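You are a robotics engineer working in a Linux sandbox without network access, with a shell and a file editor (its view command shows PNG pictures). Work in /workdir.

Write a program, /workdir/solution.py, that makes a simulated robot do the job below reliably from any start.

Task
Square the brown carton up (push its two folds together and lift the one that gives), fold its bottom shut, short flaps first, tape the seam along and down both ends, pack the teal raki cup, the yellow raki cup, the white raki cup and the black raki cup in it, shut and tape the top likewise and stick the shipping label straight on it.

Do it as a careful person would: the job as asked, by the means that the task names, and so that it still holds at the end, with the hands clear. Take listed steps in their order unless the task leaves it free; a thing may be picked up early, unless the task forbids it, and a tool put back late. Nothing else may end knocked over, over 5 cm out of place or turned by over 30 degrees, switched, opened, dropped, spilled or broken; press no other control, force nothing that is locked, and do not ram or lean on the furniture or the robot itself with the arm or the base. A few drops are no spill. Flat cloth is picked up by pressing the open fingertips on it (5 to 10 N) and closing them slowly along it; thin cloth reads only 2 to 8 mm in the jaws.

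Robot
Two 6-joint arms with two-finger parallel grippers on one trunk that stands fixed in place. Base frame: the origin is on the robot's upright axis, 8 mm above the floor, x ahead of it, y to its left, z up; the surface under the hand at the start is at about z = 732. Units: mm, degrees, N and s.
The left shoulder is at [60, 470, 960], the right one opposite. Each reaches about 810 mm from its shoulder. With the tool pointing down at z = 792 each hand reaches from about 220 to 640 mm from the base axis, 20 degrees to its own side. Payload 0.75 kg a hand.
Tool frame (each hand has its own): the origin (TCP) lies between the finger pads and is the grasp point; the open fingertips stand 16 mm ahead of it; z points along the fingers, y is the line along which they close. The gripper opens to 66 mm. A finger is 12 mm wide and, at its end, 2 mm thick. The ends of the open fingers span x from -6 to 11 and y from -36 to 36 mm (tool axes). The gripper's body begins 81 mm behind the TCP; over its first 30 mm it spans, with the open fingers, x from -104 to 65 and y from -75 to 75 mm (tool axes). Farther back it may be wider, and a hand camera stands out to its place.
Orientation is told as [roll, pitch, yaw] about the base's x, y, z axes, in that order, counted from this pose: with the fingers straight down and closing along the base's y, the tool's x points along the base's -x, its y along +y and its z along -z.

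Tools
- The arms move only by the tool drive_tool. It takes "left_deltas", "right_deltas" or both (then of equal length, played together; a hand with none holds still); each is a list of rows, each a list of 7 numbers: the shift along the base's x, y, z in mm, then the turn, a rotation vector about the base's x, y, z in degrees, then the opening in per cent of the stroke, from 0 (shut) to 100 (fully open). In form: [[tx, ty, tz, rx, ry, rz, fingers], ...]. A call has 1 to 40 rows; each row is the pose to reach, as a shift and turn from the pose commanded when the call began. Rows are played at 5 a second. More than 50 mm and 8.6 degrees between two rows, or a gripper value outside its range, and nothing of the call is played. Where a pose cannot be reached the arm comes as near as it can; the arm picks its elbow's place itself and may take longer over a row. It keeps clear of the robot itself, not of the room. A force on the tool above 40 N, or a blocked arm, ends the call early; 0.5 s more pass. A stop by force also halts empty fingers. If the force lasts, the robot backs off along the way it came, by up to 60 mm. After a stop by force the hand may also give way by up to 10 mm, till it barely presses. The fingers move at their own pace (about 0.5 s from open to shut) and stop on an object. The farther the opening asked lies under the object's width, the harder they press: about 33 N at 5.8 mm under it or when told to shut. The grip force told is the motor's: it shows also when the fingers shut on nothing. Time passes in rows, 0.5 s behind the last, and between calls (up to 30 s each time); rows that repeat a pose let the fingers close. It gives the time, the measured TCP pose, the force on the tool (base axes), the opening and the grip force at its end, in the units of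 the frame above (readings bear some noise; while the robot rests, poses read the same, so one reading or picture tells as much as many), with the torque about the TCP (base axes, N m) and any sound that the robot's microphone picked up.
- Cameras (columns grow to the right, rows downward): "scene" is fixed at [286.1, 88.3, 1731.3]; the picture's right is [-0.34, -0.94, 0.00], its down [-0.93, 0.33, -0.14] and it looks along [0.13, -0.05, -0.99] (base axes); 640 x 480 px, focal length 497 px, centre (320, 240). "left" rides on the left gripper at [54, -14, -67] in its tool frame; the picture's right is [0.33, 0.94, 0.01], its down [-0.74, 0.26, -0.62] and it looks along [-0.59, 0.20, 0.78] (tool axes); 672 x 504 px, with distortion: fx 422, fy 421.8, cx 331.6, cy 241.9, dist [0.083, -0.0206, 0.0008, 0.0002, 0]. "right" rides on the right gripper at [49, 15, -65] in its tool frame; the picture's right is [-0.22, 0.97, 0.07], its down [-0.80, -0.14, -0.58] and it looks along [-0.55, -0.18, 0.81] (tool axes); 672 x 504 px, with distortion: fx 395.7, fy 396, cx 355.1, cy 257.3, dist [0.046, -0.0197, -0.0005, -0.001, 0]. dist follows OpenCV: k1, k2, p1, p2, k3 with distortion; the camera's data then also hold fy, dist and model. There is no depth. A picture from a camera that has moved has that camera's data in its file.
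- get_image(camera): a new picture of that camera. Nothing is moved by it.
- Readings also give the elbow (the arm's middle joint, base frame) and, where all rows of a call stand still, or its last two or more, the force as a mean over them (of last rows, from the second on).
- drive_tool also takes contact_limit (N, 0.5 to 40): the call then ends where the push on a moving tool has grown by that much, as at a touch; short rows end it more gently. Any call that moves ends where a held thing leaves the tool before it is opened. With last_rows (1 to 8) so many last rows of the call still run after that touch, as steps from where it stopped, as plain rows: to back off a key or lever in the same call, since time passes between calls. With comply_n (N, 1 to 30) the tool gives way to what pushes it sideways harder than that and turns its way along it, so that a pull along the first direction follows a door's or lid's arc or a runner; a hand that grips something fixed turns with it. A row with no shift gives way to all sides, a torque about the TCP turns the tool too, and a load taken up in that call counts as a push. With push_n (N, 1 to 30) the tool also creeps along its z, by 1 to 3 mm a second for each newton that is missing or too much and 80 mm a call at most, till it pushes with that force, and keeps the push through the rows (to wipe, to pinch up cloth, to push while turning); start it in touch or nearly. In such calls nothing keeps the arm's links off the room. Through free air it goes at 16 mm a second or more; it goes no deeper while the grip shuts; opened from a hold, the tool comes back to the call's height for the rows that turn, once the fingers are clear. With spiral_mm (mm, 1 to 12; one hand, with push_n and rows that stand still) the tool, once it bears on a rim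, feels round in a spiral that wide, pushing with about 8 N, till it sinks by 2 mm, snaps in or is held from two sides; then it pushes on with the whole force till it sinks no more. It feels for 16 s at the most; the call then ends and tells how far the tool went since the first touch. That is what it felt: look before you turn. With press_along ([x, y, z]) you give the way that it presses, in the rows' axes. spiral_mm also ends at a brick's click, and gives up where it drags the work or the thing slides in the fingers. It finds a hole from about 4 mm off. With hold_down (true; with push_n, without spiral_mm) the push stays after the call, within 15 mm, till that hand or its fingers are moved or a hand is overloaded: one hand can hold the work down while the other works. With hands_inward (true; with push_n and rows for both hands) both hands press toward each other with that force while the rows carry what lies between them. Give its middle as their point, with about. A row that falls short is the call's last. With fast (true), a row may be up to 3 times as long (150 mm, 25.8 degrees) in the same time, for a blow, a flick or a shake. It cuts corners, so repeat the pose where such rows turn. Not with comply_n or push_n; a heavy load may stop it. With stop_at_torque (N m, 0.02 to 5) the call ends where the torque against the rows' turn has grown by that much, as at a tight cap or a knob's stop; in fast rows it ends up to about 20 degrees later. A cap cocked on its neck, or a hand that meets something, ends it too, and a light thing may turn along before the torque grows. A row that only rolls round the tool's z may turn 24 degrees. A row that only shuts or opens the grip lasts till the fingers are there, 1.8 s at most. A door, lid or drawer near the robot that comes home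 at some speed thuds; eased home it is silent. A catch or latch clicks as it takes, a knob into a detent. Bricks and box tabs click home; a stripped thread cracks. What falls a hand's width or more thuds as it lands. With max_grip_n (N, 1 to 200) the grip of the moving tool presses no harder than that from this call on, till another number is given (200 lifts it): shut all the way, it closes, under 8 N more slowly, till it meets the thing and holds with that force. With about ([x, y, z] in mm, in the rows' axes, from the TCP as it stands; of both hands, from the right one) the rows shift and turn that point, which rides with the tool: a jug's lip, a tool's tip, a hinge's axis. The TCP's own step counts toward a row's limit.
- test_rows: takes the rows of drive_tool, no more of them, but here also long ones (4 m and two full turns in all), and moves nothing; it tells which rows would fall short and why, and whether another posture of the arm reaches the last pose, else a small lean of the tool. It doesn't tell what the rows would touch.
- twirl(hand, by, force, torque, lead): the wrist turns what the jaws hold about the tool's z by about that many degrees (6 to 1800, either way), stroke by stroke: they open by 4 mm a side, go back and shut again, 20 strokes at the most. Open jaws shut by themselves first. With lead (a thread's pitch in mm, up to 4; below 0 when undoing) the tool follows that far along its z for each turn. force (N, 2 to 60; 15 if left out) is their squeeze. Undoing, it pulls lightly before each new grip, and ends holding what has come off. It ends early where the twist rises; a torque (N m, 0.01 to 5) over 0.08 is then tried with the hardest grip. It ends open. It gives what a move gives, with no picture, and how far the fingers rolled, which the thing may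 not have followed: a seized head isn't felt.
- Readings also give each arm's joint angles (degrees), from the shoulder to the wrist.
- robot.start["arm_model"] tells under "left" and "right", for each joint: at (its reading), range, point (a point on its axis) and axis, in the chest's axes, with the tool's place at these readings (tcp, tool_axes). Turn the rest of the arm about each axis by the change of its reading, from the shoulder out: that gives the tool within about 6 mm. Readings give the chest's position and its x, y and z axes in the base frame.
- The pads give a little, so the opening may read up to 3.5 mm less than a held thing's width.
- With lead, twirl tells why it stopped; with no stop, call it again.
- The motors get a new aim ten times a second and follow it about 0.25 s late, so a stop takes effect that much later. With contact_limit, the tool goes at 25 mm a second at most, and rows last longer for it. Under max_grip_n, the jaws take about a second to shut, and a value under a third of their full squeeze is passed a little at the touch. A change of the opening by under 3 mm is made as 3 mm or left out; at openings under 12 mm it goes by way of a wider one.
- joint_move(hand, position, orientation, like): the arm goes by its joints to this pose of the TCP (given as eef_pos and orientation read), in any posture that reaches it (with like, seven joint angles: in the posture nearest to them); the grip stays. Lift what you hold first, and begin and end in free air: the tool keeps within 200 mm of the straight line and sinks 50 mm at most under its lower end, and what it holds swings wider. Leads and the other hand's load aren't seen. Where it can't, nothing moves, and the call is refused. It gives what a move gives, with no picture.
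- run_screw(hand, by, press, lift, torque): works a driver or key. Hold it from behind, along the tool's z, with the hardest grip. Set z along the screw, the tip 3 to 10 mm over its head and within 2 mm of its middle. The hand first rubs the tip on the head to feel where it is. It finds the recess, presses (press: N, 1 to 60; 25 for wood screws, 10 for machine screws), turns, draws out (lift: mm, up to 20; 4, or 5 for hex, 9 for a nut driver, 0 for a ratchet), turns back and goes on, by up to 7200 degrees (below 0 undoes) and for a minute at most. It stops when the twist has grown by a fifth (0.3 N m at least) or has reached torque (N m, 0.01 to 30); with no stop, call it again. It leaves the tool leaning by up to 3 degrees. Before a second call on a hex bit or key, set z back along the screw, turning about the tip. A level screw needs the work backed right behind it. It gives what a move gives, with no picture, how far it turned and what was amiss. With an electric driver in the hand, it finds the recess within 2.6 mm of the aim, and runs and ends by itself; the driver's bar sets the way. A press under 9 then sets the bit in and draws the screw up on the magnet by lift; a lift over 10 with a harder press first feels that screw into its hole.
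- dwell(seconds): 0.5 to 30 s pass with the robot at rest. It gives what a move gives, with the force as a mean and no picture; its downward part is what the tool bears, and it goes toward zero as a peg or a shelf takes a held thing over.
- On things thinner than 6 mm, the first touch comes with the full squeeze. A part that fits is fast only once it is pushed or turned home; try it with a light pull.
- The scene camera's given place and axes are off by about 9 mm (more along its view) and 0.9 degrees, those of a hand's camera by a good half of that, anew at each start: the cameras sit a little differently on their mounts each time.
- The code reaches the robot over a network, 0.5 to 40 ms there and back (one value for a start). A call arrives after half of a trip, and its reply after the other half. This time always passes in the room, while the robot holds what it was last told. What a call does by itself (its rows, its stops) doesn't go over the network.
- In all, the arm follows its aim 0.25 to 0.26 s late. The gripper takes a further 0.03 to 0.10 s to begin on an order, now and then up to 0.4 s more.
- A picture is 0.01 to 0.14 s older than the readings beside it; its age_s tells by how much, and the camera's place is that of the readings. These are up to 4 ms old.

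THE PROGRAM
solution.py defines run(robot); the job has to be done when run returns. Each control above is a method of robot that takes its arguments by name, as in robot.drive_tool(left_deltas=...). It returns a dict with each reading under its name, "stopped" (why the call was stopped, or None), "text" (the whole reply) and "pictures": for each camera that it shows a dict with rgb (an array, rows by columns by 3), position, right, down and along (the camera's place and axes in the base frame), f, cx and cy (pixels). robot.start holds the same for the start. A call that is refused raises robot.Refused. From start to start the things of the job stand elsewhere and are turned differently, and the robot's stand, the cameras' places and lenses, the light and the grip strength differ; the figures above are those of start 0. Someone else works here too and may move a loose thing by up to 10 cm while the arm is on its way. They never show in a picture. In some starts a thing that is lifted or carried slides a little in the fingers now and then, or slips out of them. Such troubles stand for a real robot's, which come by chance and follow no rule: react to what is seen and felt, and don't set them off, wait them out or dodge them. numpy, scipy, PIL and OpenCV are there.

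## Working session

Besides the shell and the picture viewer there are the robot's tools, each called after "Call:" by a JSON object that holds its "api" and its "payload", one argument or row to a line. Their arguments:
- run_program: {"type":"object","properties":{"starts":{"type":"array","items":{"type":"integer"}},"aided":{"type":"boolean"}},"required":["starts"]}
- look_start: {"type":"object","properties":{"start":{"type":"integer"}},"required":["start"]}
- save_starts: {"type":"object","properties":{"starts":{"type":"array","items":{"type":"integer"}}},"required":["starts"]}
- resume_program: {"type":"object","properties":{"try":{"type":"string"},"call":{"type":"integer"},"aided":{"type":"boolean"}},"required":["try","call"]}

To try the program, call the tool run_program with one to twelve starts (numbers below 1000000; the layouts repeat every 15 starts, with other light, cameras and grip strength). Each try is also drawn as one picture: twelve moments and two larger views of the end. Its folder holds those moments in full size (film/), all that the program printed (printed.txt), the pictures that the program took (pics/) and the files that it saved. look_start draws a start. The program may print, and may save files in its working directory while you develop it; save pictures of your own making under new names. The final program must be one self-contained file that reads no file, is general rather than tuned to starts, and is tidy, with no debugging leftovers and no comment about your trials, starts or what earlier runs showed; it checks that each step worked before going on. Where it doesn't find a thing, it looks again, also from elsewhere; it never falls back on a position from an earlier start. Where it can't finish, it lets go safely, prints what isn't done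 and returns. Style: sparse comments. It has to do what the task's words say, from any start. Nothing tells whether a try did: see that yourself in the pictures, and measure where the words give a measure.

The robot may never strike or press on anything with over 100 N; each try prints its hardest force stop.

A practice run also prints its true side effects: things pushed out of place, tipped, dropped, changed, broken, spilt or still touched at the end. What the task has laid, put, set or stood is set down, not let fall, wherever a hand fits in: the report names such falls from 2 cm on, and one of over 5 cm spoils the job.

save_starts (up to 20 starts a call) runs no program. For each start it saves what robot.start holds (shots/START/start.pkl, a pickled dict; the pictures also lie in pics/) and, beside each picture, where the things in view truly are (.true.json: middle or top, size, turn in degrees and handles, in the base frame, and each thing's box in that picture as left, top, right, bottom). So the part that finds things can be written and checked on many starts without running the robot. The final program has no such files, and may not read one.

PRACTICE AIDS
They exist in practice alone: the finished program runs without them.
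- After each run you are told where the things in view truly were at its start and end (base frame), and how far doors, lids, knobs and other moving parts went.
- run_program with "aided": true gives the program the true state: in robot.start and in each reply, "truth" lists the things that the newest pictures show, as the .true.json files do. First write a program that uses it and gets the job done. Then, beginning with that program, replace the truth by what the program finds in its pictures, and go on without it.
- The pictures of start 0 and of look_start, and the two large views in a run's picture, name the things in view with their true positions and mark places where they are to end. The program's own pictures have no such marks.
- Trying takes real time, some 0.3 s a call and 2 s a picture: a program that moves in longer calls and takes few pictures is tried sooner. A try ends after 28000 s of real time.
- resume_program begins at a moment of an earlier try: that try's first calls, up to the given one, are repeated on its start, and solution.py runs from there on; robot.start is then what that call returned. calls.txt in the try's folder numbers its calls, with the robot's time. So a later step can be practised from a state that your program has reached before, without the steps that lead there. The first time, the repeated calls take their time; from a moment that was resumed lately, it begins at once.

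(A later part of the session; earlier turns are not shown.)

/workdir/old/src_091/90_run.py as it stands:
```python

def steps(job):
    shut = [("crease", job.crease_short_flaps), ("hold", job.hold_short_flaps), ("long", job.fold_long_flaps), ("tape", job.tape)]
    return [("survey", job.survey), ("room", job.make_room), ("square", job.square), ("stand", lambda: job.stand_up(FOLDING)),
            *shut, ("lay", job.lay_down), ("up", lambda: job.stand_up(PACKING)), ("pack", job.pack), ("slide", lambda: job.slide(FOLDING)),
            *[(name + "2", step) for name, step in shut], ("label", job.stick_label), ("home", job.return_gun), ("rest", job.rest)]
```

```bash
cd /workdir && cat src/70_bench.py
```

```text
# -------------------------------------------------------- what stands where

CUPS = ("teal", "yellow", "white", "black")
MAP_CELL = 4
MAP = level(0, half=(270, 680), cell=MAP_CELL)
# A point of the table and where to look at it from.
TABLE_LOOKS = {
    "left": [(450, 560, -60, -30, 310), (450, 390, -60, 40, 300), (440, 200, -80, 130, 300), (440, 60, 60, 160, 260)],
    "right": [(400, -420, -40, -20, 310), (440, -270, -60, -80, 300), (330, -120, 0, -120, 290),
              (520, -120, -130, -140, 280), (440, 100, -40, -170, 290)]}


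class Bench(Motion):
    """Knows where the things on the table are, and keeps that up by looking."""

    def __init__(self, robot):
        super().__init__(robot)
        self.table = 742.0
        self.carton = self.bare = self.gun_home = None
        self.things, self.berths, self.guesses, self.lost = {}, {}, [], []

    def put(self, name, pose):
        self.things[name] = pose
        self.room[name] = [box(pose, *b) for b in {"gun": GUN_BOXES, "label": FEEDER_BOXES}.get(name, CUP_BOXES)]

    def put_carton(self, carton, *others):
        """Notes how the carton should be now, and how else it may be."""
        self.carton, self.guesses, self.room["carton"] = carton, [carton, *others], carton.panels()

    def put_table(self, top, leaflet, half_width):
        self.room["table"] = [box(np.eye(4), [100, -1900, 600], [1200, 1900, top])]
        self.room["leaflet"] = [box(leaflet @ turn(1, -LEAFLET_SLOPE), [0, -half_width, -200], [400, half_width, 0])]

    def rest(self, *arms):
        for arm in arms or self.arms:
            self.go(arm, REST, STROKE)

    def scan(self, arms):
        views = []
        for arm in arms:
            views += [self.look(arm, vec(x, y, self.table), vec(*eye)) for x, y, *eye in TABLE_LOOKS[arm.name]]
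            self.rest(arm)
        return views

    def survey(self):
        self.put_table(845, shift(530, 290, 700), 620)
        for arm in self.arms:
            self.anchor(arm)
        self.rest()
        views, slanted = self.scan(self.arms), []
        for arm in self.arms:
            for q in SURVEY[arm.name]:
                self.go(arm, vec(*q))
                slanted.append(self.picture(arm))
            self.rest(arm)
        leaflet = find_leaflet(calibrate(self.arms, views + slanted))
        self.put_table(self.table, leaflet, 300)
        base, fit = find_flat_carton(views, self.backdrop(), self.table, 6)
        if fit < 0.85:
            raise Failed("the flat carton is not to be seen")
        self.table = base[2, 3] + 1
        self.put_table(self.table, leaflet, 300)
        self.put_carton(Carton.lying(shift(Z) @ base, FLAT))
        for name in ("gun", "label") + CUPS:
            if not self.spot(name, views + slanted, level(self.table)):
                self.seek(name)
        self.gun_home = self.things["gun"]
        points = MAP + self.table * Z
        known = gap_to(self.obstacles(("table", "leaflet", "trunk", "label")), points + 5 * Z) < 25
        self.bare = ndimage.binary_closing(bare_table(views + slanted, points) | known, iterations=4)

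    def backdrop(self):
        """What may show brown without being the carton: the leaflet and the floor before the table."""
        return self.room["leaflet"] + [box(np.eye(4), [-900, -2000, 700], [230, 2000, self.table - 10])]

    def find(self, name, views, points):
        """The thing's pose at one of the points of the table, and how well the views show it."""
        if name == "gun":
            return find_gun(views, points)
        if name == "label":
            return find_label(views, points + LABEL_LIES * Z)
        return find_cup(views, points, name, self.room["gun"] + self.room["label"] + self.room["leaflet"])

    def spot(self, name, views, points, within=np.inf):
        """Notes the thing's place if the views show it, no farther than within from where it was."""
        pose, fit = self.find(name, views, points)
        self.robot.log('spot', name, len(views), fmt(pose), round(fit, 2), off(self, name, pose))  # DEV
        found = fit > 0.2 and distance(self.things.get(name, pose), pose) < within
        if found:
            self.put(name, pose)
        return found

    def around(self, name):
        return level(self.table, origin(self.things[name])[:2], (300, 300) if name == "gun" else (170, 170))

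    def nearest_arm(self, point):
        return min(self.arms, key=lambda arm: norm(point - arm.shoulder) + 150 * (arm is self.left))

    def spot_fallen(self, name, views):
        """Likewise for a cup that is not upright, by its brown sleeve where the table was bare."""
        if name not in CUPS or self.bare is None:
            return False
        known = [(pose, half + 8) for pose, half in self.obstacles(("table", "trunk", "label", name))]
        point, brown = brown_spot(views, known + self.backdrop(), MAP + (self.table + 30) * Z, self.bare)
        self.robot.log('brown', point, round(brown, 2))  # DEV
        if brown < 0.1:
            return False
        arm = self.nearest_arm(point)
        views = [self.look(arm, point, vec(x, y * arm.sign, z)) for x, y, z in ((-120, 0, 170), (20, -120, 170), (20, 70, 200))]
        pose, fit = find_fallen_cup(views, level(self.table, point[:2], (18, 18), 3).reshape(-1, 3))
        self.robot.log('fallen', at(pose, [0, 0, 25]), pose[:3, 2], round(fit, 2), cuplog(self, name))  # DEV
        if fit > 0.27:
            self.put(name, pose)
        return fit > 0.27

    def spot_packed(self, name):
        """Notes where the cup is in the open carton, if a look into it shows it."""
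        pose, floor = self.carton.pose, self.table + 2 * CARD
        self.rest(self.left)
        views = [self.look(self.right, at(pose, [u, 0, -20]), along(pose, [30 - u, w, 280]))
                 for u, w in ((-40, -30), (40, 0), (0, 30))]
        cup, fit = find_cup(views, level(floor, origin(pose)[:2], (130, 130)), name, [])
        if fit < 0.2:
            points = grid(np.arange(-70, 71, 4), np.arange(-44, 45, 4), [floor - pose[2, 3]]).reshape(-1, 3)
            cup, fit = find_fallen_cup(views, at(pose, points[self.elbow_room(points) > 44]))
        self.robot.log('inside', at(cup, [0, 0, 25]), cup[:3, 2], round(fit, 2), cuplog(self, name))  # DEV
        berth = at(inv(pose) @ cup, CUP_HEIGHT / 2 * Z)
        if fit > 0.2 and (np.abs(berth[:2]) < [LENGTH / 2, WIDTH / 2]).all():
            self.berths[name] = berth
        return name in self.berths

    def elbow_room(self, points):
        """How far points in the carton are from the middle of the nearest cup in it."""
        return np.min([norm(points[..., :2] - berth[:2]) for berth in (200 * X, *self.berths.values())], 0)

    def seek(self, name):
        """Looks for a thing from above its last place, then all over the table."""
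        if name in self.things:
            middle = at(self.things[name], GUN_MIDDLE if name == "gun" else 20 * Z)
            arm = self.nearest_arm(middle)
            views = [self.look(arm, middle, vec(x, -80 * arm.sign, 270)) for x in (-100, 20)]
            if self.spot(name, views, self.around(name)) or self.spot_fallen(name, views):
                return
        self.rest()
        views = self.scan(self.arms)
        if not (self.spot(name, views, level(self.table)) or self.spot_fallen(name, views)):
            raise Failed(f"the {name} is not to be seen")

    def approach(self, name, arm, holds, opening, rolls=(0,)):
        """Brings the hand before a thing, ready for one of the holds {key: poses in the thing's frame}."""
        def come():
            return self.reach(arm, {k: self.things[name] @ poses for k, poses in holds.items()}, opening, (name,), rolls)

        for _ in range(4):
            thing, key = self.things[name], come()
            if self.spot(name, [self.picture(arm)], self.around(name), 12):
                return key
            self.seek(name)
            if distance(thing, self.things[name]) < 12:
                return come()
        raise Failed(f"the {name} does not stay in its place")

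    def see_carton(self):
        """Finds the carton anew, near one of the guesses."""
        carton = self.carton
        for wander in (90, 240):
            middle = origin(carton.pose)
            views = [self.look(arm, middle, vec(x, -y * arm.sign, z)) for arm in self.arms if not arm.held
                     for x, y, z in ((-90, 150, 390), (0, 330, 280))]
            carton, fit = fit_carton(views, self.backdrop(), self.guesses, (15, 15, 0, 6, 5))
            if fit < 0.925:
                other, better = fit_carton(views, self.backdrop(), self.guesses, (15, 15, 0, 6, 5), wander)
                carton, fit = (other, better) if better > fit + 0.02 else (carton, fit)
            self.robot.log('carton', fmt(carton.pose), round(carton.shear), carton.folds.round(), round(fit, 2), coff(self, carton))  # DEV
            if fit > 0.85:
                self.put_carton(carton)
                return views
        raise Failed("the carton does not look as it should")

    def close_in(self, plan, arms):
        """Brings the hands before the carton as plan does, and sees that it is still there."""
        for _ in range(3):
            carton = self.carton
            chosen = plan(carton)
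            fit = agreement([self.picture(arm) for arm in arms], self.backdrop(), carton)
            self.robot.log('close in', round(fit, 2))  # DEV
            if fit > 0.8:
                return chosen
            self.see_carton()
            if distance(carton.pose, self.carton.pose) < 8:
                return plan(self.carton)
        raise Failed("the carton does not stay in its place")

    def spare(self, points, busy, ignore):
        """How far points of the table are from its edge, from things on it and from the busy boxes."""
        cells = (points[..., :2] - MAP[0, 0, :2]) / MAP_CELL
        bare = ndimage.map_coordinates(ndimage.distance_transform_edt(self.bare), np.moveaxis(cells, -1, 0), order=1)
        return np.minimum(MAP_CELL * bare, gap_to(self.obstacles(("table", "trunk") + ignore) + list(busy), points))
```

```bash
cd /workdir && sed -n 1,370p src/80_job.py
```

```text
# ----------------------------------------------------------------- the job

# Where on the table both arms can do each kind of work (x, y, heading); taping: the bottom, the top.
FOLDING, PACKING, TAPING = (385, 70, -100), (350, -5, -105), ((392, 78, -135), (417, 78, -134))
LYING = (420, 70, -112)
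QUARTERS = ((-1, 1), (1, 1), (-1, -1), (1, -1))
FLAT_EDGE = rectangle(-95, -117, 235, 117, 6)[::4]
ON_CARTON = ("carton", "table", "arm")


def raising(lying, spot, slant):
    """The poses of a hand that comes to the lying carton's flap (three), bends it up and stands the carton on the spot."""
    start, angles = place(*origin(lying.pose)[:2], spot[2, 3], heading(lying.pose)), np.linspace(90, 0, 7)
    way = tipping(start, spot, angles, lying.foot, np.interp(angles, [0, 20, 45, 80], [20, 25, 15, 0]))
    way = lip_pinch(lying.but(pose=way), slant, np.minimum(55 - angles, 0))
    return np.r_[shift(0, 0, vec(25, -7, 3)) @ lip_pinch(lying, slant, 0, 35, vec(60, 45, 0)),
                 way, shift(0, 0, -16) @ way[-1:]]


def down_to(spots, tilt=0):
    """The ways of a cup down to spots on the table."""
    return [shift(0, 0, vec(56, 13, 2)) @ tumbled(*spot, yaw, tilt) for spot in spots for yaw in range(0, 360, 30)]


def cup_holds(cup, grip):
    """The ways of a hand down to that grip, in the cup's frame; a standing cup can be taken from any side."""
    up = cup[2, :3]
    return {yaw: shift(np.outer([60, 0], up)) @ turn(2, yaw) @ grip for yaw in range(0, 360, 20 if abs(up[2]) > 0.5 else 360)}


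def sliding(carton, goal, side, slant):
    """The poses of a hand that comes to the standing carton's flap (three) and slides the carton to the goal."""
    way = lip_pinch(carton.but(pose=between(carton.pose, goal, 6)), slant, carton.folds[side], side=side)
    return np.r_[lip_pinch(carton, slant, carton.folds[side], 0, vec(70, 45, 0), side), way]


class Job(Bench):
    def attempt(self, step, *details):
        """Does a step; after a mishap it lets go, looks how things are now and takes the step up from there."""
        for tries in range(4):
            try:
                if tries and self.carton:
                    self.take_stock()
                return step(*details)
            except (Failed, self.robot.Refused) as failure:
                retried(self, failure)  # DEV
                self.let_go()
                if tries == 3:
                    raise

    def let_go(self):
        """Puts down what the hands still hold and takes them clear."""
        for arm in self.arms:
            if arm.held and arm.held != "label" and arm.width < 1.5:
                self.lost.append(arm.held)
                self.things[arm.held] = shift(*origin(arm.pose)[:2], self.table)
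                arm.hold(None)
            with suppress(Failed, self.robot.Refused):
                self.back_off(arm)
        for arm in self.arms[::-1]:
            with suppress(Failed, self.robot.Refused):
                if arm.held == "gun":
                    self.lay_gun(self.things["gun"])
                elif arm.held in CUPS:
                    self.set_cup(arm, self.cup_way(arm, down_to(self.free_spots(arm.held, arm), tilt_of(self.things[arm.held]))))
                if not arm.held:
                    self.rest(arm)

    def take_stock(self):
        self.see_carton()
        while self.lost:
            name = self.lost[-1]
            over_carton = self.carton.sealed and norm((self.things[name] - self.carton.pose)[:2, 3]) < 180
            if not (name in CUPS and over_carton and self.spot_packed(name)):
                self.seek(name)
            self.lost.pop()

    def station(self, spot):
        return place(spot[0], spot[1], self.table, spot[2])

    def stations(self):
        return [box(self.station(PACKING), [-115, -95, 0], [115, 95, 100]),
                *[box(self.station(spot), [-210, -110, 0], [130, 130, 100]) for spot in (FOLDING, *TAPING)]]

    def flat_at(self, spots):
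        return place(spots[..., 0], spots[..., 1], self.table, spots[..., 2])

    def flat_spot(self):
        return np.r_[origin(self.carton.base)[:2], wrap(heading(self.carton.base) + 110) - 110]

    def slid(self, base, shear):
        """While it opens, the carton is pushed on to where the right hand can reach over it."""
        excess = np.clip(norm((origin(base) - self.right.shoulder)[:2]) - 680, 0, 150)
        return base @ shift(np.interp(shear, [26, 72], [0, excess]), 0, 0)

    def squaring(self, base, shear=FLAT):
        """The outermost poses of the left and of the right hand while they open the carton."""
        half, end = self.slid(base, 42), self.slid(base, 90)
        return ([left_fold(base, 12, 70), left_fold(base, 12), left_fold(end), left_fold(end, 20, 25)],
                [right_fold(base, shear, gap=15, up=70), right_fold(base, shear, gap=15), right_fold(half, 42, 30),
                 right_fold(end, 90, 35, 10), right_fold(end, 145, 42, 10)])

    def squaring_ease(self, spot):
        """How easily the flat carton can be opened and stood up from there."""
        base, loose = self.flat_at(spot), ON_CARTON + CUPS + ("gun",)
        swept = [corners(Carton.lying(self.slid(base, shear), shear).panels()) for shear in (18, 50, 72)]
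        ease = gap_to(self.obstacles(loose), np.r_[at(base, FLAT_EDGE), np.reshape(swept, (-1, 3))]).min() - 5
        works = list(zip(self.arms, self.squaring(base), (0, STROKE)))
        works += [(self.left, raising(Carton.lying(self.slid(base, 90), 90), self.station(FOLDING), 35), 30)]
        for arm, poses, opening in works:
            if ease > 0:
                ease = min(ease, self.rate(arm, poses, opening, loose)[0])
        return min(ease, 10)

    def squaring_spot(self):
        here = self.flat_spot()
        spots = grid(np.arange(380, 481, 15), np.arange(80, 341, 20), np.arange(-130, -87, 6)).reshape(-1, 3)
        rated = []
        for spot in np.vstack([here, spots]):
            cramped = gap_to(self.room["gun"], at(self.flat_at(spot), rectangle(-260, -65, -95, 65, 30))).min() < 0
            effort = norm((spot - here) * [1, 1, 2])
            rated.append((self.squaring_ease(spot) - 3 * cramped - 3 * (effort > 0) - effort / 100, spot))
        self.robot.log('squaring', here, rated[0][0], max(rated, key=lambda r: r[0]))  # DEV
        return max(rated, key=lambda r: r[0])[1]

    def flat_way(self, goal, ignore):
        """Spots by which the flat carton gets to the goal."""
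        here = self.flat_spot()
        detours = here + (goal - here) * self.random.uniform(0, 1, (400, 3)) + self.random.normal(0, [45, 45, 0], (400, 3))
        boxes = self.obstacles(ON_CARTON + ignore)
        for wanted in (25, 15, 5):
            nodes = route(here, goal, detours, vec(1, 1, 2.5),
                          lambda spots: gap_to(boxes, at(self.flat_at(spots), FLAT_EDGE)).min(-1), wanted)
            if nodes is not None:
                return np.vstack([here] + [np.linspace(a, b, int(norm((b - a) * [1, 1, 2.5]) / 15) + 2)[1:]
                                           for a, b in zip(nodes, nodes[1:])])
        raise Failed("the flat carton is hemmed in")

    def make_room(self):
        goal = self.squaring_spot()
        way = self.flat_at(self.flat_way(goal, CUPS + ("gun",)))
        busy = [box(base, [-105, -127, 0], [245, 127, 100]) for base in way]
        busy += [box(way[-1], [-250, -60, 0], [340, 60, 100]), *self.stations()]
        for name in sorted(CUPS, key=lambda name: self.things[name][1, 3]):
            cup = self.things[name]
            if tilt_of(cup) or gap_to(busy, origin(cup)) < CUP_RADIUS or not self.packable(cup, CUPS):
                self.park_cup(name, busy)
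        self.park_gun(busy)
        self.drag(goal)

    # The cups

    def packable(self, foot, ignore):
        holds = foot @ turn(2, np.arange(0, 360, 60))[:, None] @ shift(0, 0, vec(0, 90)) @ cup_pinch(1, 15)
        return any(self.rate(arm, poses, 30, ON_CARTON + ignore, (0,))[0] > 12 for poses in holds for arm in self.arms)

    def free_spots(self, name, arm, busy=(), count=2):
        """Spots near a cup where it is out of the way and can be taken again."""
        spots = level(self.table, (430, 80), (170, 540), 20).reshape(-1, 3)
        spots = spots[norm((spots - arm.shoulder)[:, :2]) < 600]
        worth = self.spare(spots + 25 * Z, busy, (name,)).clip(None, 60) - 0.08 * norm(spots - origin(self.things[name]))
        chosen = []
        for spot in spots[np.argsort(-worth)]:
            if all(norm(spot - other) > 15 * count for other in chosen) and self.packable(shift(spot), (name,)):
                chosen.append(spot)
                if len(chosen) == count:
                    break
        return chosen

    def park_cup(self, name, busy):
        self.right_cup(name)
        arm = self.nearest_arm(origin(self.things[name]))
        ways = down_to(self.free_spots(name, arm, busy))
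        self.take_cup(name, [(arm, cup_pinch(1, tilt), ways) for tilt in (15, 25, 35)])
        self.set_cup(arm, self.cup_way(arm, ways))

    def right_cup(self, name):
        """Stands a fallen cup up, by a quarter turn at a time; one that points the wrong way is laid anew first."""
        for _ in range(6):
            if not tilt_of(self.things[name]):
                return
            arms = sorted(self.arms, key=lambda arm: arm is not self.nearest_arm(origin(self.things[name])))
            plans = []
            for plan in itertools.chain(*[self.turnings(name, arm) for arm in arms]):
                plans.append(plan)
                if self.cup_ease(name, *plan) > 3:
                    break
            arm, ways = self.take_cup(name, plans, STROKE)
            self.set_cup(arm, self.cup_way(arm, ways))
            self.seek(name)
        raise Failed(f"the {name} cup does not stand up")

    def turnings(self, name, arm):
        """Plans for take_cup that bring a fallen cup nearer to standing, the best first."""
        spots, lies = self.free_spots(name, arm, count=5), tilt_of(self.things[name]) == 90
        if lies:
            yield from [(arm, grip, down_to(spots)) for grip in CUP_RIGHTING]
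        ways = [way for way in down_to(spots, 90)
                if any(self.rate(arm, way @ grip, STROKE, (name, "arm"), (0,))[0] > 6 for grip in CUP_RIGHTING)]
        for spin, slant, roll in itertools.product((0, 22, -22), (90, 110, 70, 125, 55, 135) if lies else (135,), (0, 180)):
            yield arm, cup_clasp(slant, roll, spin), ways

    def cup_ease(self, name, arm, grip, ways, opening=STROKE):
        picks = [self.things[name] @ poses for poses in cup_holds(self.things[name], grip).values()]
        ease = 8
        for choices in (picks, [way @ grip for way in ways]):
            if ease > -2:
                ease = min(ease, max([self.rate(arm, poses, opening, (name, "arm"), (0,))[0] for poses in choices], default=-99))
        return ease

    def take_cup(self, name, plans, opening=30):
        """Lifts a cup by the easiest of the plans (arm, grip, ways down to its new place); returns its arm and ways."""
        arm, grip, ways = max(plans, key=lambda plan: self.cup_ease(name, *plan, opening))
        self.rest(self.other(arm))
        yaw = self.approach(name, arm, cup_holds(self.things[name], grip), opening)
        pose = self.things[name] @ turn(2, yaw) @ grip
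        self.move(arm.to([shift(0, 0, 30) @ pose, pose]), step=6)
        self.grasp(arm, name + " cup", opening - 28, opening - 10, 22)
        arm.hold(name, grip, CUP_SHAPE)
        del self.room[name]
        self.move(arm.to(shift(0, 0, 40) @ pose), step=8)
        return arm, ways

    def cup_way(self, arm, ways):
        return ways[self.reach(arm, {k: way @ arm.grip for k, way in enumerate(ways)}, 0, ("table", "carton"), (0,), 4)]

    def set_cup(self, arm, way):
        name, poses = arm.held, way @ arm.grip
        self.move(arm.to(poses[1:-1]), step=10)
        self.move(arm.to(poses[-1]), step=3)
        if arm.width < 1.5:
            raise Failed(f"the {name} cup has slipped")
        arm.hold(None)
        self.put(name, way[-1] if tilt_of(way[-1]) else shift(origin(way[-1])))
        self.open(arm, min(arm.width + 18, STROKE))
        self.move(arm.to(poses[-2::-1]), step=10)

    def berth(self, u, w):
        """The roomiest place for a cup in one quarter of the carton."""
        places = grid(u * np.arange(22, 41, 3), w * np.arange(21, 37, 3)).reshape(-1, 2)
        return max(places, key=lambda place: min(self.elbow_room(place), 58) - 0.1 * norm(place - [34 * u, 30 * w]))

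    def pack(self, name):
        self.set_up(PACKING)
        if name in self.berths:
            return
        self.right_cup(name)
        berth = max((self.berth(*quarter) for quarter in QUARTERS), key=lambda berth: min(self.elbow_room(berth), 55))
        grip = cup_pinch(np.sign(berth.prod()), 15)
        arm, _ = self.take_cup(name, [(arm, grip, [cup_berth(self.carton, berth)]) for arm in self.arms[::-1]])
        self.set_cup(arm, self.close_in(lambda carton: self.cup_way(arm, [cup_berth(carton, berth)]), [arm]))
        seen = self.spot(name, [self.picture(arm)], level(self.table + 2 * CARD, origin(self.things[name])[:2], (60, 60)), 15)
        del self.room[name]
        self.robot.log('packed', berth, cuplog(self, name, self.carton.pose))  # DEV
        if seen:
            self.berths[name] = at(inv(self.carton.pose), origin(self.things[name]))
        elif not self.spot_packed(name):
            self.lost.append(name)
            raise Failed(f"the {name} cup is not in the carton")

    # The tape gun

    def gun_ease(self, pose):
        return self.rate(self.left, pose @ GUN_HOLDS[TAPING_PITCH], 50, ("gun", "arm"), (0,))[0]

    def park_gun(self, busy):
        """Sees to it that the gun lies out of the way, and so that it can be taken for taping."""
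        here = self.things["gun"]
        if (gap_to(busy, at(here, GUN_SHAPE[:, :3])) > GUN_SHAPE[:, 3]).all() and self.gun_ease(here) > 2:
            return
        spots = grid(np.arange(280, 461, 20), np.arange(300, 641, 20), [self.table + GUN_LIES], np.arange(-30, 61, 10))
        poses = place(*spots.reshape(-1, 4).T)
        spare = (self.spare(at(poses, GUN_SHAPE[3:, :3]), busy, ("gun",)) - GUN_SHAPE[3:, 3]).min(1)
        spare = np.minimum(spare, gap_to(busy, at(poses, [-50, 0, 0])) - 18)
        worth = spare.clip(None, 20) - 0.05 * np.array([distance(pose, here) for pose in poses])
        for pose in poses[np.argsort(-worth)]:
            if self.gun_ease(pose) > 9:
                self.take_gun()
                return self.lay_gun(pose)
        raise Failed("there is no room for the tape gun")

    def take_gun(self, pitches=tuple(GUN_HOLDS)):
        arm = self.left
        pitch = self.approach("gun", arm, {pitch: GUN_HOLDS[pitch] for pitch in pitches}, 50)
        grip = self.things["gun"] @ GUN_HOLDS[pitch][1]
        self.move(arm.to([shift(0, 0, 45) @ grip, grip]), step=8)
        self.grasp(arm, "tape gun", 17, 26)
        del self.room["gun"]
        self.carry_gun(gun_grip(45, 0, 40))
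        self.move(arm.to(shift(0, 0, 2 * pitch + 10) @ grip), step=6)

    def carry_gun(self, grip):
        self.left.hold("gun", grip, GUN_SHAPE, 4, GUN_MIDDLE)

    def lay_gun(self, pose):
        arm = self.left
        ways = [shift(0, 0, vec(2 * (pitch - TAPING_PITCH), 1)) @ pose @ hold for pitch, hold in GUN_HOLDS.items()]
        touching = ("table", "carton", "leaflet")
        way = max(ways, key=lambda way: min(self.rate(arm, way, 0, touching, (0,))[0], 5))
        self.reach(arm, way, 0, touching, (0,), 4)
        for height in (20, 14, 8, 4, 0):
            self.move(arm.to(shift(0, 0, height) @ way[1]), step=4)
            if (arm.pose - arm.target)[2, 3] > 4:
                break
        self.robot.log('laid', height, arm.force)  # DEV
        arm.hold(None)
        self.put("gun", pose)
        self.open(arm, 50)
        self.move(arm.to(way[0]), step=10)

    def return_gun(self):
        free = (gap_to(self.room["carton"], at(self.gun_home, GUN_SHAPE[:, :3])) > GUN_SHAPE[:, 3]).all()
        self.seek("gun")
        if free and distance(self.things["gun"], self.gun_home) > 30:
            self.take_gun()
            self.lay_gun(self.gun_home)

    # The carton

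    def drag(self, goal):
        """Slides the flat carton to the goal under two fingertips."""
        dots = grid([-60, 0, 70, 140, 200], [-80, 0, 80], [9]).reshape(-1, 3)
        apart, lopsided = norm(dots[:, None] - dots), norm((dots[:, None] + dots) / 2 - dots.mean(0))
        for _ in range(8):
            if norm((self.flat_spot() - goal) * [1, 1, 2.5]) < (20 if self.squaring_ease(self.flat_spot()) > 2 else 4):
                return
            way = self.flat_at(self.flat_way(goal, ()))
            poses = {arm: dab(arm, np.swapaxes(at(way, dots), 0, 1)) for arm in self.arms}
            free, shapes = (apart > 150)[..., None], []
            for arm, axis in zip(self.arms, (1, 0)):
                q = np.expand_dims(arm.ik(poses[arm], 1), axis)
                free = free & (arm.margin(q) > 4) & (self.clearance(arm, q, 0, ON_CARTON) > 8)
                shapes.append(arm.shape(q, 0))
            count = np.cumprod(free & (shape_gap(*shapes) > 20), 2).sum(2)
            pair = np.unravel_index((count + apart / 200 - lopsided / 40).argmax(), count.shape)
            self.robot.log('drag', self.flat_spot(), goal, dots[list(pair)].ravel(), count[pair], len(way))  # DEV
            if count[pair] < 2:
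                break
            slides = {arm: poses[arm][k, :count[pair]] for arm, k in zip(self.arms, pair)}
            for arm, slide in slides.items():
                self.reach(arm, np.r_[shift(0, 0, 45) @ slide[:1], slide], 0, ON_CARTON)
            self.move(*[arm.to(shift(0, 0, 12) @ slide[0]) for arm, slide in slides.items()], step=10)
            self.move(*[arm.to(slide[0], push=-5 * Z) for arm, slide in slides.items()], step=3)
            self.move(*[arm.to(slide[1:], push=2 * unit(np.diff(at(slide, TIP), axis=0)) - 5 * Z)
                        for arm, slide in slides.items()], step=8)
            rep(self, 'dragged')  # DEV
            self.move(*[arm.to([arm.target, shift(0, 0, 45) @ arm.target]) for arm in self.arms], step=10)
            self.put_carton(Carton.lying(way[count[pair] - 1], FLAT))
            self.see_carton()
        raise Failed("the flat carton does not go where it can be opened")

    def fingertips(self):
        """Where each hand's lower fingertip is."""
        return [min(at(arm.pose, TIP + np.outer([-1, 1], Y) * arm.width / 2), key=lambda tip: tip[2])
                for arm in self.arms]

    def squeeze(self, base, shear, force, up):
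        """Pushes the folds together, the right one as high as it is at that shear. Tells how far apart they are."""
        push = force * along(base, [cos(0.42 * shear), 0, sin(0.42 * shear)])
        base = self.slid(base, shear)
        self.move(self.left.to(left_fold(base), push=push * [1, 1, 0] - 2 * Z * (shear < 30)),
                  self.right.to(right_fold(base, shear, np.interp(shear, [26, 56], [20, 35]), up=up), push=-push), step=3)
        return norm(np.subtract(*self.fingertips()))

    def crack(self, base, height):
        """Opens the flat carton a little. Returns the right hand's offset in height, or None if it does not give.

        It gives only to fingertips right on the lines of its folds, so their heights are taken from the table.
        """
        left, right = self.arms
```

```bash
cd /workdir && sed -n 371,730p src/80_job.py; cat src/90_run.py
```

```text
        self.move(left.to(left_fold(base, 18, 15)), right.to(right_fold(base, 0, up=12)), step=8)
        self.move(left.to(left_fold(base, 18, -2), push=-2 * Z), right.to(right_fold(base, 0, up=-7), push=-2 * Z), step=2)
        wanted = self.fingertips()[1][2] + height
        up, miss = wanted - base[2, 3] - 12, 0
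        for _ in range(6):
            up += 0.85 * miss
            self.move(right.to(right_fold(base, FLAT, up=up)), step=2)
            miss = wanted - self.fingertips()[1][2]
            if miss < 0.4:
                break
        self.move(left.to(left_fold(base, up=-1), push=3 * base[:3, 0] - 2 * Z), step=2)
        flat = self.squeeze(base, FLAT, 5, up)
        if abs(flat - LENGTH - WIDTH) > 7:
            raise Failed("the fingertips missed the carton's folds")
        hardest = min(13, left.strength(base[:3, 0]), right.strength(base[:3, 0]))
        for shear, force in ((7, 8), (11, hardest - 1), (15, hardest), (20, 9), (26, 8)):
            span = self.squeeze(base, shear, force, up)
        self.robot.log('crack', np.r_[wanted - base[2, 3], miss, hardest, flat, flat - span], self.robot.box()[1])  # DEV
        if span < flat - 3.5:
            return up
        self.squeeze(base, 10, 6, up)
        for force in (4, 0):
            self.squeeze(base @ shift(-9, 0, 0), 4, force, up)
        self.move(left.to(left_fold(base, 18, 2)), right.to(right_fold(base, 4, up=up)), step=3)
        return None

    def square(self):
        def plan(carton):
            for arm, poses, opening in zip(self.arms, self.squaring(carton.base, carton.shear), (0, STROKE)):
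                self.reach(arm, poses, opening, ON_CARTON)

        left, right = self.arms
        if self.carton.shear == FLAT:
            self.make_room()
        self.close_in(plan, self.arms)
        base, high = self.carton.base @ shift(9, 0, 0), -3
        if self.carton.shear == FLAT:
            tries = (self.crack(base, height) for height in (7.9, 8.7, 7.1))
            high = next((high for high in tries if high is not None), None)
        if high is None:
            raise Failed("the flat carton does not give")
        self.guesses += [Carton.lying(self.slid(base, 60), shear) for shear in (25, 50, 80)]
        for shear, force in ((32, 7), (42, 5.5), (56, 4), (72, 3.5)):
            self.squeeze(base, max(shear, self.carton.shear), force if shear > self.carton.shear + 25 else 2, high)
        base = self.slid(base, 90)
        for shear in (80, 88, 95):
            self.move(left.to(left_fold(base, up=shear - 73), push=2 * base[:3, 0]),
                      right.to(right_fold(base, shear, 35, 10, up=high), push=along(base, [-3, 0, -6])), step=5)
        self.move(left.to([left_fold(base, 25, 25), left_fold(base, 170, 170)]), step=12)
        arc = [right_fold(base, shear, 42, 10, up=high) for shear in np.linspace(95, 141, 6)]
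        for _ in range(5):
            self.move(right.to(arc[1:], push=along(base, [-1, 0, -6])), step=7)
            self.move(right.to(arc[-2::-1], push=-4 * Z), step=7)
        self.move(right.to([right_fold(base, shear, 38, 10, up=high + up) for shear, up in ((90, 2), (84, 2), (82, 40))]), step=4)
        self.put_carton(Carton.lying(base, 89), *self.guesses)
        self.see_carton()

    def lead(self, ways, spot):
        """Takes the carton to the spot by an open long flap, along the easiest of ways(carton)."""
        def plan(carton):
            options = ways(carton)
            return options[self.reach(arm, options, 38, ("carton", "arm"))]

        arm = self.left
        self.rest(self.right)
        way = self.close_in(plan, [arm])
        self.move(arm.to(way[1:3]), step=7)
        self.grasp(arm, "carton's flap", 1.2, 22)
        self.put_carton(self.standing(spot), self.carton)
        self.move(arm.to(way[3:-1]), step=7)
        self.move(arm.to(way[-1]), step=3)
        rep(self, 'down', arm)  # DEV
        self.open(arm, 24)
        self.move(arm.to(way[-1] @ shift(0, 0, -60)), step=10)
        self.see_carton()

    def standing(self, spot):
        return self.carton.but(pose=self.station(spot) @ shift(0, 0, self.carton.foot))

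    def set_up(self, spot):
        """Has the carton stand square on the spot with its mouth up, however it is now."""
        for _ in range(6):
            mouth, goal = self.carton.pose[2, 2], self.standing(spot).pose
            if mouth < -0.5:
                self.lay_down()
            elif mouth < 0.5 and self.carton.shear < 75:
                self.square()
            elif mouth < 0.5:
                self.lead(lambda carton: {a: raising(carton, self.station(spot), a) for a in (30, 40, 15, 0)}, spot)
            elif distance(self.carton.pose, goal) > 40:
                holds = list(itertools.product((BACK, FRONT), (30, 15, 45, 58)))
                self.lead(lambda carton: {hold: sliding(carton, goal, *hold) for hold in holds}, spot)
            else:
                return
        raise Failed("the carton does not stand where it should")

    def lay_down(self):
        """Tips the carton from its open flaps on to its side, between both hands."""
        def plan(carton):
            here = place(*origin(carton.pose)[:2], self.table, heading(carton.pose))
            way = tipping(here, self.station(LYING), np.linspace(180, 90, 7), carton.foot, 0)
            way = carton.but(pose=np.r_[way[[0, 0, 0]], shift(0, 0, 15) @ way, way[[-1, -1]]])
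            gaps = np.r_[25, 8, np.zeros(9), 20]
            holds = {left: {around: clasp(way, around, gaps) for around in (10, -10, 30, 50, 70)},
                     right: {a: pivot(way, *a, gaps) for a in itertools.product((45, 35), (30, 40, 50))}}
            return way, {arm: options[self.reach(arm, options, 50 * (arm is left), ("carton", "arm"))]
                         for arm, options in holds.items()}

        left, right = self.arms
        way, ways = self.close_in(plan, self.arms)
        self.put_carton(way.but(pose=way.pose[-1]), self.carton)
        self.move(*[arm.to(ways[arm][1:3]) for arm in self.arms], step=5)
        self.move(*[arm.to(ways[arm][2:-1], push=-6 * arm.sign * way.pose[2:-1, :3, 0]) for arm in self.arms], step=6)
        self.move(*[arm.to(ways[arm][-2:]) for arm in self.arms], step=5)
        self.see_carton()

    def turn_over(self):
        if not self.carton.sealed:
            STATE['top'] = True  # DEV
            self.put_carton(Carton(self.carton.pose @ turn(0, 180), 90, sealed=True))
        self.set_up(PACKING)

    def shut(self):
        if self.carton.folds[FRONT] < 30:
            self.set_up(FOLDING)
            self.crease_short_flaps()
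            self.hold_short_flaps()
        if self.carton.folds[BACK] < 30:
            self.fold_long_flaps()
        if self.carton.folds[BACK] < 30:
            raise Failed("the flaps do not stay folded")

    def crease_short_flaps(self):
        def plan(carton):
            for arm, side in hands:
                poses = [shift(0, 0, 60) @ short_push(carton, side, 0, 10)]
                self.reach(arm, poses + [short_push(carton, side, fold) for fold in (0, 45, 102)], 22, ("carton", "arm"), (0,))

        def bend(folds, force=0, gap=0):
            shapes = [(carton.but(shear=np.interp(fold, [10, 35], [carton.shear, 90])), fold) for fold in folds]
            self.move(*[arm.to([short_push(shape, side, fold, gap) for shape, fold in shapes],
                               push=[-force * min(1, fold / 40) * shape.flap(side, fold)[:3, 2] for shape, fold in shapes])
                        for arm, side in hands], step=5)

        hands = list(zip(self.arms, (LEFT, RIGHT)))
        self.close_in(plan, self.arms)
        carton = self.carton
        self.put_carton(carton.but(shear=89, folds=CREASED), carton)
        bend([0], gap=7)
        for folds in ([0, 15, 30, 45, 60, 75, 90, 102], [80, 102]):
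            bend(folds, 3)
            bend([80, 55])
        bend([50], gap=15)
        self.see_carton()
        if self.carton.folds[LEFT] < 30:
            raise Failed("the short flaps do not bend")

    def hold_short_flaps(self):
        """Ends with the left hand on both of them."""
        def plan(carton):
            spans = [short_span(carton, fold) for fold in (56, 70, 85, 100)]
            holds = [short_hold(carton, fold) for fold in (56, 70, 85, 96)]
            self.reach(right, [short_hold(carton, 56, 15)] + holds, 60, ("carton", "arm"))
            self.reach(left, [shift(-40 * carton.pose[:3, 0]) @ short_span(carton, 56, 30)] + spans, STROKE, ("carton", "arm"))
            return carton, spans, holds

        left, right = self.arms
        carton, spans, holds = self.close_in(plan, self.arms)
        self.move(right.to(holds, push=-4 * Z), step=4)
        self.move(left.to(short_span(carton, 56, 8)), step=8)
        self.move(left.to(spans, push=-2 * Z), step=4)
        self.move(left.to(spans[-1], push=-10 * Z))
        self.move(right.to(shift(along(carton.pose, [60, 0, 40])) @ right.target), step=10)
        rep(self, 'span')  # DEV
        self.put_carton(carton.but(folds=(0, 100, 0, 100)), carton)

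    def fold_long_flaps(self):
        """Folds them over the short flaps, and by them turns the carton to where it is taped."""
        def take(arm, folds):
            side, fold = sides[arm], carton.folds[sides[arm]]
            folds = np.maximum(folds, fold)
            slants[arm] = self.reach(arm, {slant: np.r_[
                long_pinch(carton, side, fold, slant, vec(70, 0)), long_pinch(carton, side, folds, slant),
                long_pinch(turning, side, 44, slant), long_pinch(turned, side, ends[arm], slant)]
                for slant in (55, 48, 42, 62, 35)}, 30, ("carton", "arm"))
            self.move(arm.to(long_pinch(carton, side, fold, slants[arm])), step=7)
            self.grasp(arm, "long flap", 1.2, 6)
            bend(arm, carton, folds)

        def leg(arm, shape, folds):
            poses = long_pinch(shape, sides[arm], np.array(folds), slants[arm])
            twist = -np.clip(6 * np.array(folds), 0, 200)[..., None] * shape.wall(sides[arm])[..., :3, 0]
            return arm.to(poses, push=np.c_[np.tile(-2 * Z, (len(poses), 1)), twist])

        def bend(arm, shape, folds):
            self.move(leg(arm, shape, folds), step=6)

        def release(arm, fold):
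            self.move(arm.to(arm.target))
            self.open(arm, 20)
            self.move(arm.to(long_pinch(turned, sides[arm], fold, slants[arm], 70)), step=10)

        left, right = self.arms
        carton, turned = self.carton, self.standing(TAPING[self.carton.sealed])
        turning = carton.but(pose=shift(0, 0, vec(5, 5, 5, 5, 5, 0)) @ between(carton.pose, turned.pose, 6))
        sides, slants = {left: BACK, right: FRONT}, {}
        ends = {left: vec(47, 52), right: vec(60, 75, 88)}
        take(right, [10, 20, 30, 38])
        if left.push.any():
            self.move(left.to(shift(0, 0, 100) @ left.target), step=6)
            self.move(left.to(shift(along(carton.pose, [-80, 0, 40])) @ left.target))
        self.put_carton(*[shape.but(folds=folds) for folds in (HALF_SHUT, CREASED) for shape in (carton, turned)])
        take(left, [10, 20, 32, 44])
        self.move(*[leg(arm, turning, [44] * 6) for arm in self.arms], step=7)
        rep(self, 'turned')  # DEV
        bend(right, turned, [*ends[right], 65, 42])
        release(right, 42)
        bend(left, turned, ends[left])
        self.put_carton(*[turned.but(shear=90, folds=folds) for folds in (SHUT, HALF_SHUT, CREASED)])
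        seam = seam_of(turned)
        self.reach(right, [press(seam, -40, 5, h, 0, 55) for h in (85, 0)], STROKE, ("carton", "arm"))
        self.move(right.to(press(seam, -40, 5, 36, 0, 55), push=-4 * Z), step=5)
        release(left, 52)
        self.press_shut(seam, -40, 0, 55)
        self.move(right.to(press(seam, -40, 0, 70, 0, 55)), step=6)
        self.see_carton()

    def press_shut(self, seam, s, stagger, pitch):
        """The right hand comes down on both long flaps, then draws its fingertips straight toward the seam."""
        for across, force in ((61, 10), (52, 11), (43, 13), (35, 15), (28, 18)):
            pose = press(seam, s, 0, 0, atan2(stagger, across), pitch)
            self.move(self.right.to(pose, norm([stagger, across]), -force * Z), step=5)
        rep(self, 'pressed', self.right)  # DEV

    def tape(self):
        def roll(*way, step=3):
            s, h, lean, forward, up = np.vstack(way).T
            poses, force = gun_on(seam, s, h, lean) @ grip, along(seam, vec(forward, 0, up))
            twist = np.cross(at(seam, vec(s, 0, h)) - origin(poses), force)
            self.move(left.to(poses, push=np.c_[force, twist]), step=step)
            rollerlog(self, f'{s[-1]} {h[-1]} {lean[-1]}', at(inv(seam) @ left.pose @ inv(grip), ROLLER))  # DEV
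            return self.heard

        left, right = self.arms
        self.rest(right)
        self.park_gun(self.stations())
        self.take_gun([TAPING_PITCH])
        seam, grip = seam_of(self.carton), gun_grip(45, 0, 40)
        whole_way = gun_on(seam, *np.vstack([TAPE_READY, TAPE_UP, TAPE_ON, TAPE_OFF]).T[:3])
        self.reach(left, whole_way @ grip, 0, ("carton", "arm"), (0,), 4)
        gun = at(left.target @ inv(grip), [150, 0, -29])
        views = [self.look(right, gun, along(seam, eye)) for eye in ([210, -210, 60], [40, -280, 80])]
        grip, fit = find_grip(self.picture(left), views, left.pose)
        self.robot.log('grip', gfmt(grip), round(fit, 2), self.robot.truth and gfmt(true_grip(self)))  # DEV
        if fit < 1.1 or left.margin(left.ik(whole_way @ grip)).min() < 2:
            raise Failed("the tape gun sits badly in the hand")
        self.carry_gun(grip)
        self.move(left.to(shift(60 * seam[:3, 1]) @ left.target), step=8)
        self.see_carton()
        seam = seam_of(self.carton)
        self.reach(right, press(seam, 42, 0, vec(85, 0), 23, 44), STROKE, ("carton", "arm"), (0,))
        self.press_shut(seam, 42, 26, 44)
        roll(TAPE_READY, step=8)
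        if not any("rip" in roll([-110, h, -29, 4.5, 0]) for h in range(-39, -14, 3)):
            raise Failed("the tape does not stick")
        self.put_carton(self.carton, self.carton.but(folds=TAPED))
        roll(TAPE_UP)
        self.move(right.to([press(seam, 48, 0, 25, 42, 44), press(seam, 30, -56, 35, 48, 40)]), step=8)
        self.move(right.to(press(seam, -10, -48, 20, 55, 35), 0), step=12)
        self.move(right.to(press(seam, -10, -48, 0, 55, 35), push=-18 * Z), step=5)
        rep(self, 'side', right)  # DEV
        roll(TAPE_ON, step=4)
        for lean in range(60, 19, -5):
            if "snap" in roll([110, -32, lean, -3, 0]):
                break
        roll(TAPE_OFF, step=6)
        self.move(right.to(press(seam, -10, -48, 70, 55, 35)), step=6)
        self.lay_gun(self.things["gun"])
        views = self.see_carton()
        STATE['red'] = []; taped(views, self.carton); self.robot.log('red', STATE['red'])  # DEV
        done = taped(views, self.carton)
        self.put_carton(self.carton.but(folds=TAPED if done else SHUT))
        if not done:
            raise Failed("the tape does not lie all along the seam")

    # The label

    def take_label(self):
        arm, (s, h) = self.right, LABEL_PEEL.T
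        self.rest(self.left)
        holds = {(pitch, askew): label_pinch(s, 0, h, pitch, askew) for askew in (0, 15, 25) for pitch in (20, 27, 34)}
        hold = holds[self.approach("label", arm, holds, 24, (0, 180))]
        way = self.things["label"] @ hold
        self.move(arm.to(way[1:3]), step=5)
        self.open(arm, 0, max_grip_n=200)
        self.move(arm.to(way[3:]), step=5)
        arm.hold("label", balls=LABEL_SHAPE)
        lablog(self, 'peeled')  # DEV

    def stick_label(self):
        def plan(carton):
            spots = {aside: seam_of(carton) @ shift(0, aside, 0) for aside in (-26, 26)}
            spot = spots[self.reach(right, {k: spot @ straight for k, spot in spots.items()}, 0, ("carton", "arm"), step=4)]
            self.face(left, origin(spot) + 60 * Z, along(spot, [30, 0, 240]))
            return spot

        left, right = self.arms
        s, h, pitch = LABEL_LAY.T
        straight = label_pinch(s, 0, h, pitch, 0)
        if not right.held:
            self.take_label()
        spot = self.close_in(plan, [left])
        roll = 180 * (right.pose[:3, 0] @ (spot @ straight[0])[:3, 0] < 0)
        (slid, aside, askew), fit = find_pinch(self.picture(left), right.pose @ turn(2, roll))
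        lablog(self, f'over {slid:.1f} {aside:.1f} {askew:.1f} fit {fit:.2f}', spot)  # DEV
        if fit < 0.3:
            right.hold(None)
            raise Failed("the label is not in the hand")
        way = spot @ label_pinch(s + slid, aside, h, pitch, askew)
        self.reach(right, way, 0, ("carton", "arm"), step=4)
        self.move(right.to(way[:-2]), step=4)
        self.dab_label(spot, [(25, 0)])
        self.open(right, 8)
        right.hold(None)
        self.blind = [(point, 32) for point in at(spot, grid([-35, 0, 35], [-18, 18], [0]).reshape(-1, 3))]
        self.move(right.to(way[-2:]), step=4)
        self.move(left.to(shift(0, 0, 50) @ left.target), step=6)

    def dab_label(self, label, points):
        """Presses on the points in turn, and stays on the last."""
        s, aside, h = np.vstack([(*points[0], 50), *[(*point, h) for point in points for h in (12, 0, 12)]]).T
        ways = {pitch: label @ pointing(vec(s, aside, h + 6 * cos(pitch)), -90, pitch) for pitch in (72, 60)}
        way = ways[self.reach(self.left, ways, 0, ("carton", "arm"))]
        for k in range(2, len(way), 3):
            self.move(self.left.to(way[k - 2:k]), step=8)
            self.move(self.left.to(way[k], push=-5 * Z), step=3)

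    def see_label(self):
        """The label's pose on the carton; it has to lie straight and within the top."""
        views = self.see_carton()
        for view in views:
            view.unmask()
        top = seam_of(self.carton)
        label, fit = find_label(views, level(top[2, 3], origin(top)[:2], (130, 130)))
        label = inv(top) @ label
        crooked = wrap(heading(label), 180)
        self.robot.log('label', origin(label), round(crooked, 1), round(fit, 2)); lablog(self, 'true', top)  # DEV
        overhang = np.abs(at(label, LABEL_OUTLINE[0])[:, :2]) - vec(LENGTH, WIDTH) / 2 - CARD
        if fit < 0.2 or abs(crooked) > 8 or overhang.max() > 0:
            raise Failed("the label does not lie straight on the carton")
        return top @ place(*origin(label), crooked)

    def smooth_label(self):
        self.rest(self.right)
        self.dab_label(self.see_label(), [(0, 0), (42, 24), (42, -24), (-42, -24), (-42, 24)])
        self.move(self.left.to(shift(0, 0, 50) @ self.left.target), step=6)
        self.see_label()
def steps(job):
    return [("look over the table", job.survey),
            ("square the carton up", job.set_up, FOLDING),
            ("fold its bottom shut", job.shut),
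            ("tape its bottom", job.tape),
            ("turn it over", job.turn_over),
            *[(f"pack the {name} cup", job.pack, name) for name in CUPS],
            ("fold its top shut", job.shut),
            ("tape its top", job.tape),
            ("stick the label on", job.stick_label),
            ("smooth the label down", job.smooth_label),
            ("put the tape gun back", job.return_gun),
            ("take the hands away", job.rest)]


def run(robot):
    job = Job(robot)
    left = steps(job)
    try:
        while left:
            job.attempt(*left[0][1:])
            del left[0]
    except (Failed, robot.Refused) as failure:
        print(f"Stopped because {failure}. Not done:", ", ".join(step[0] for step in left))
```

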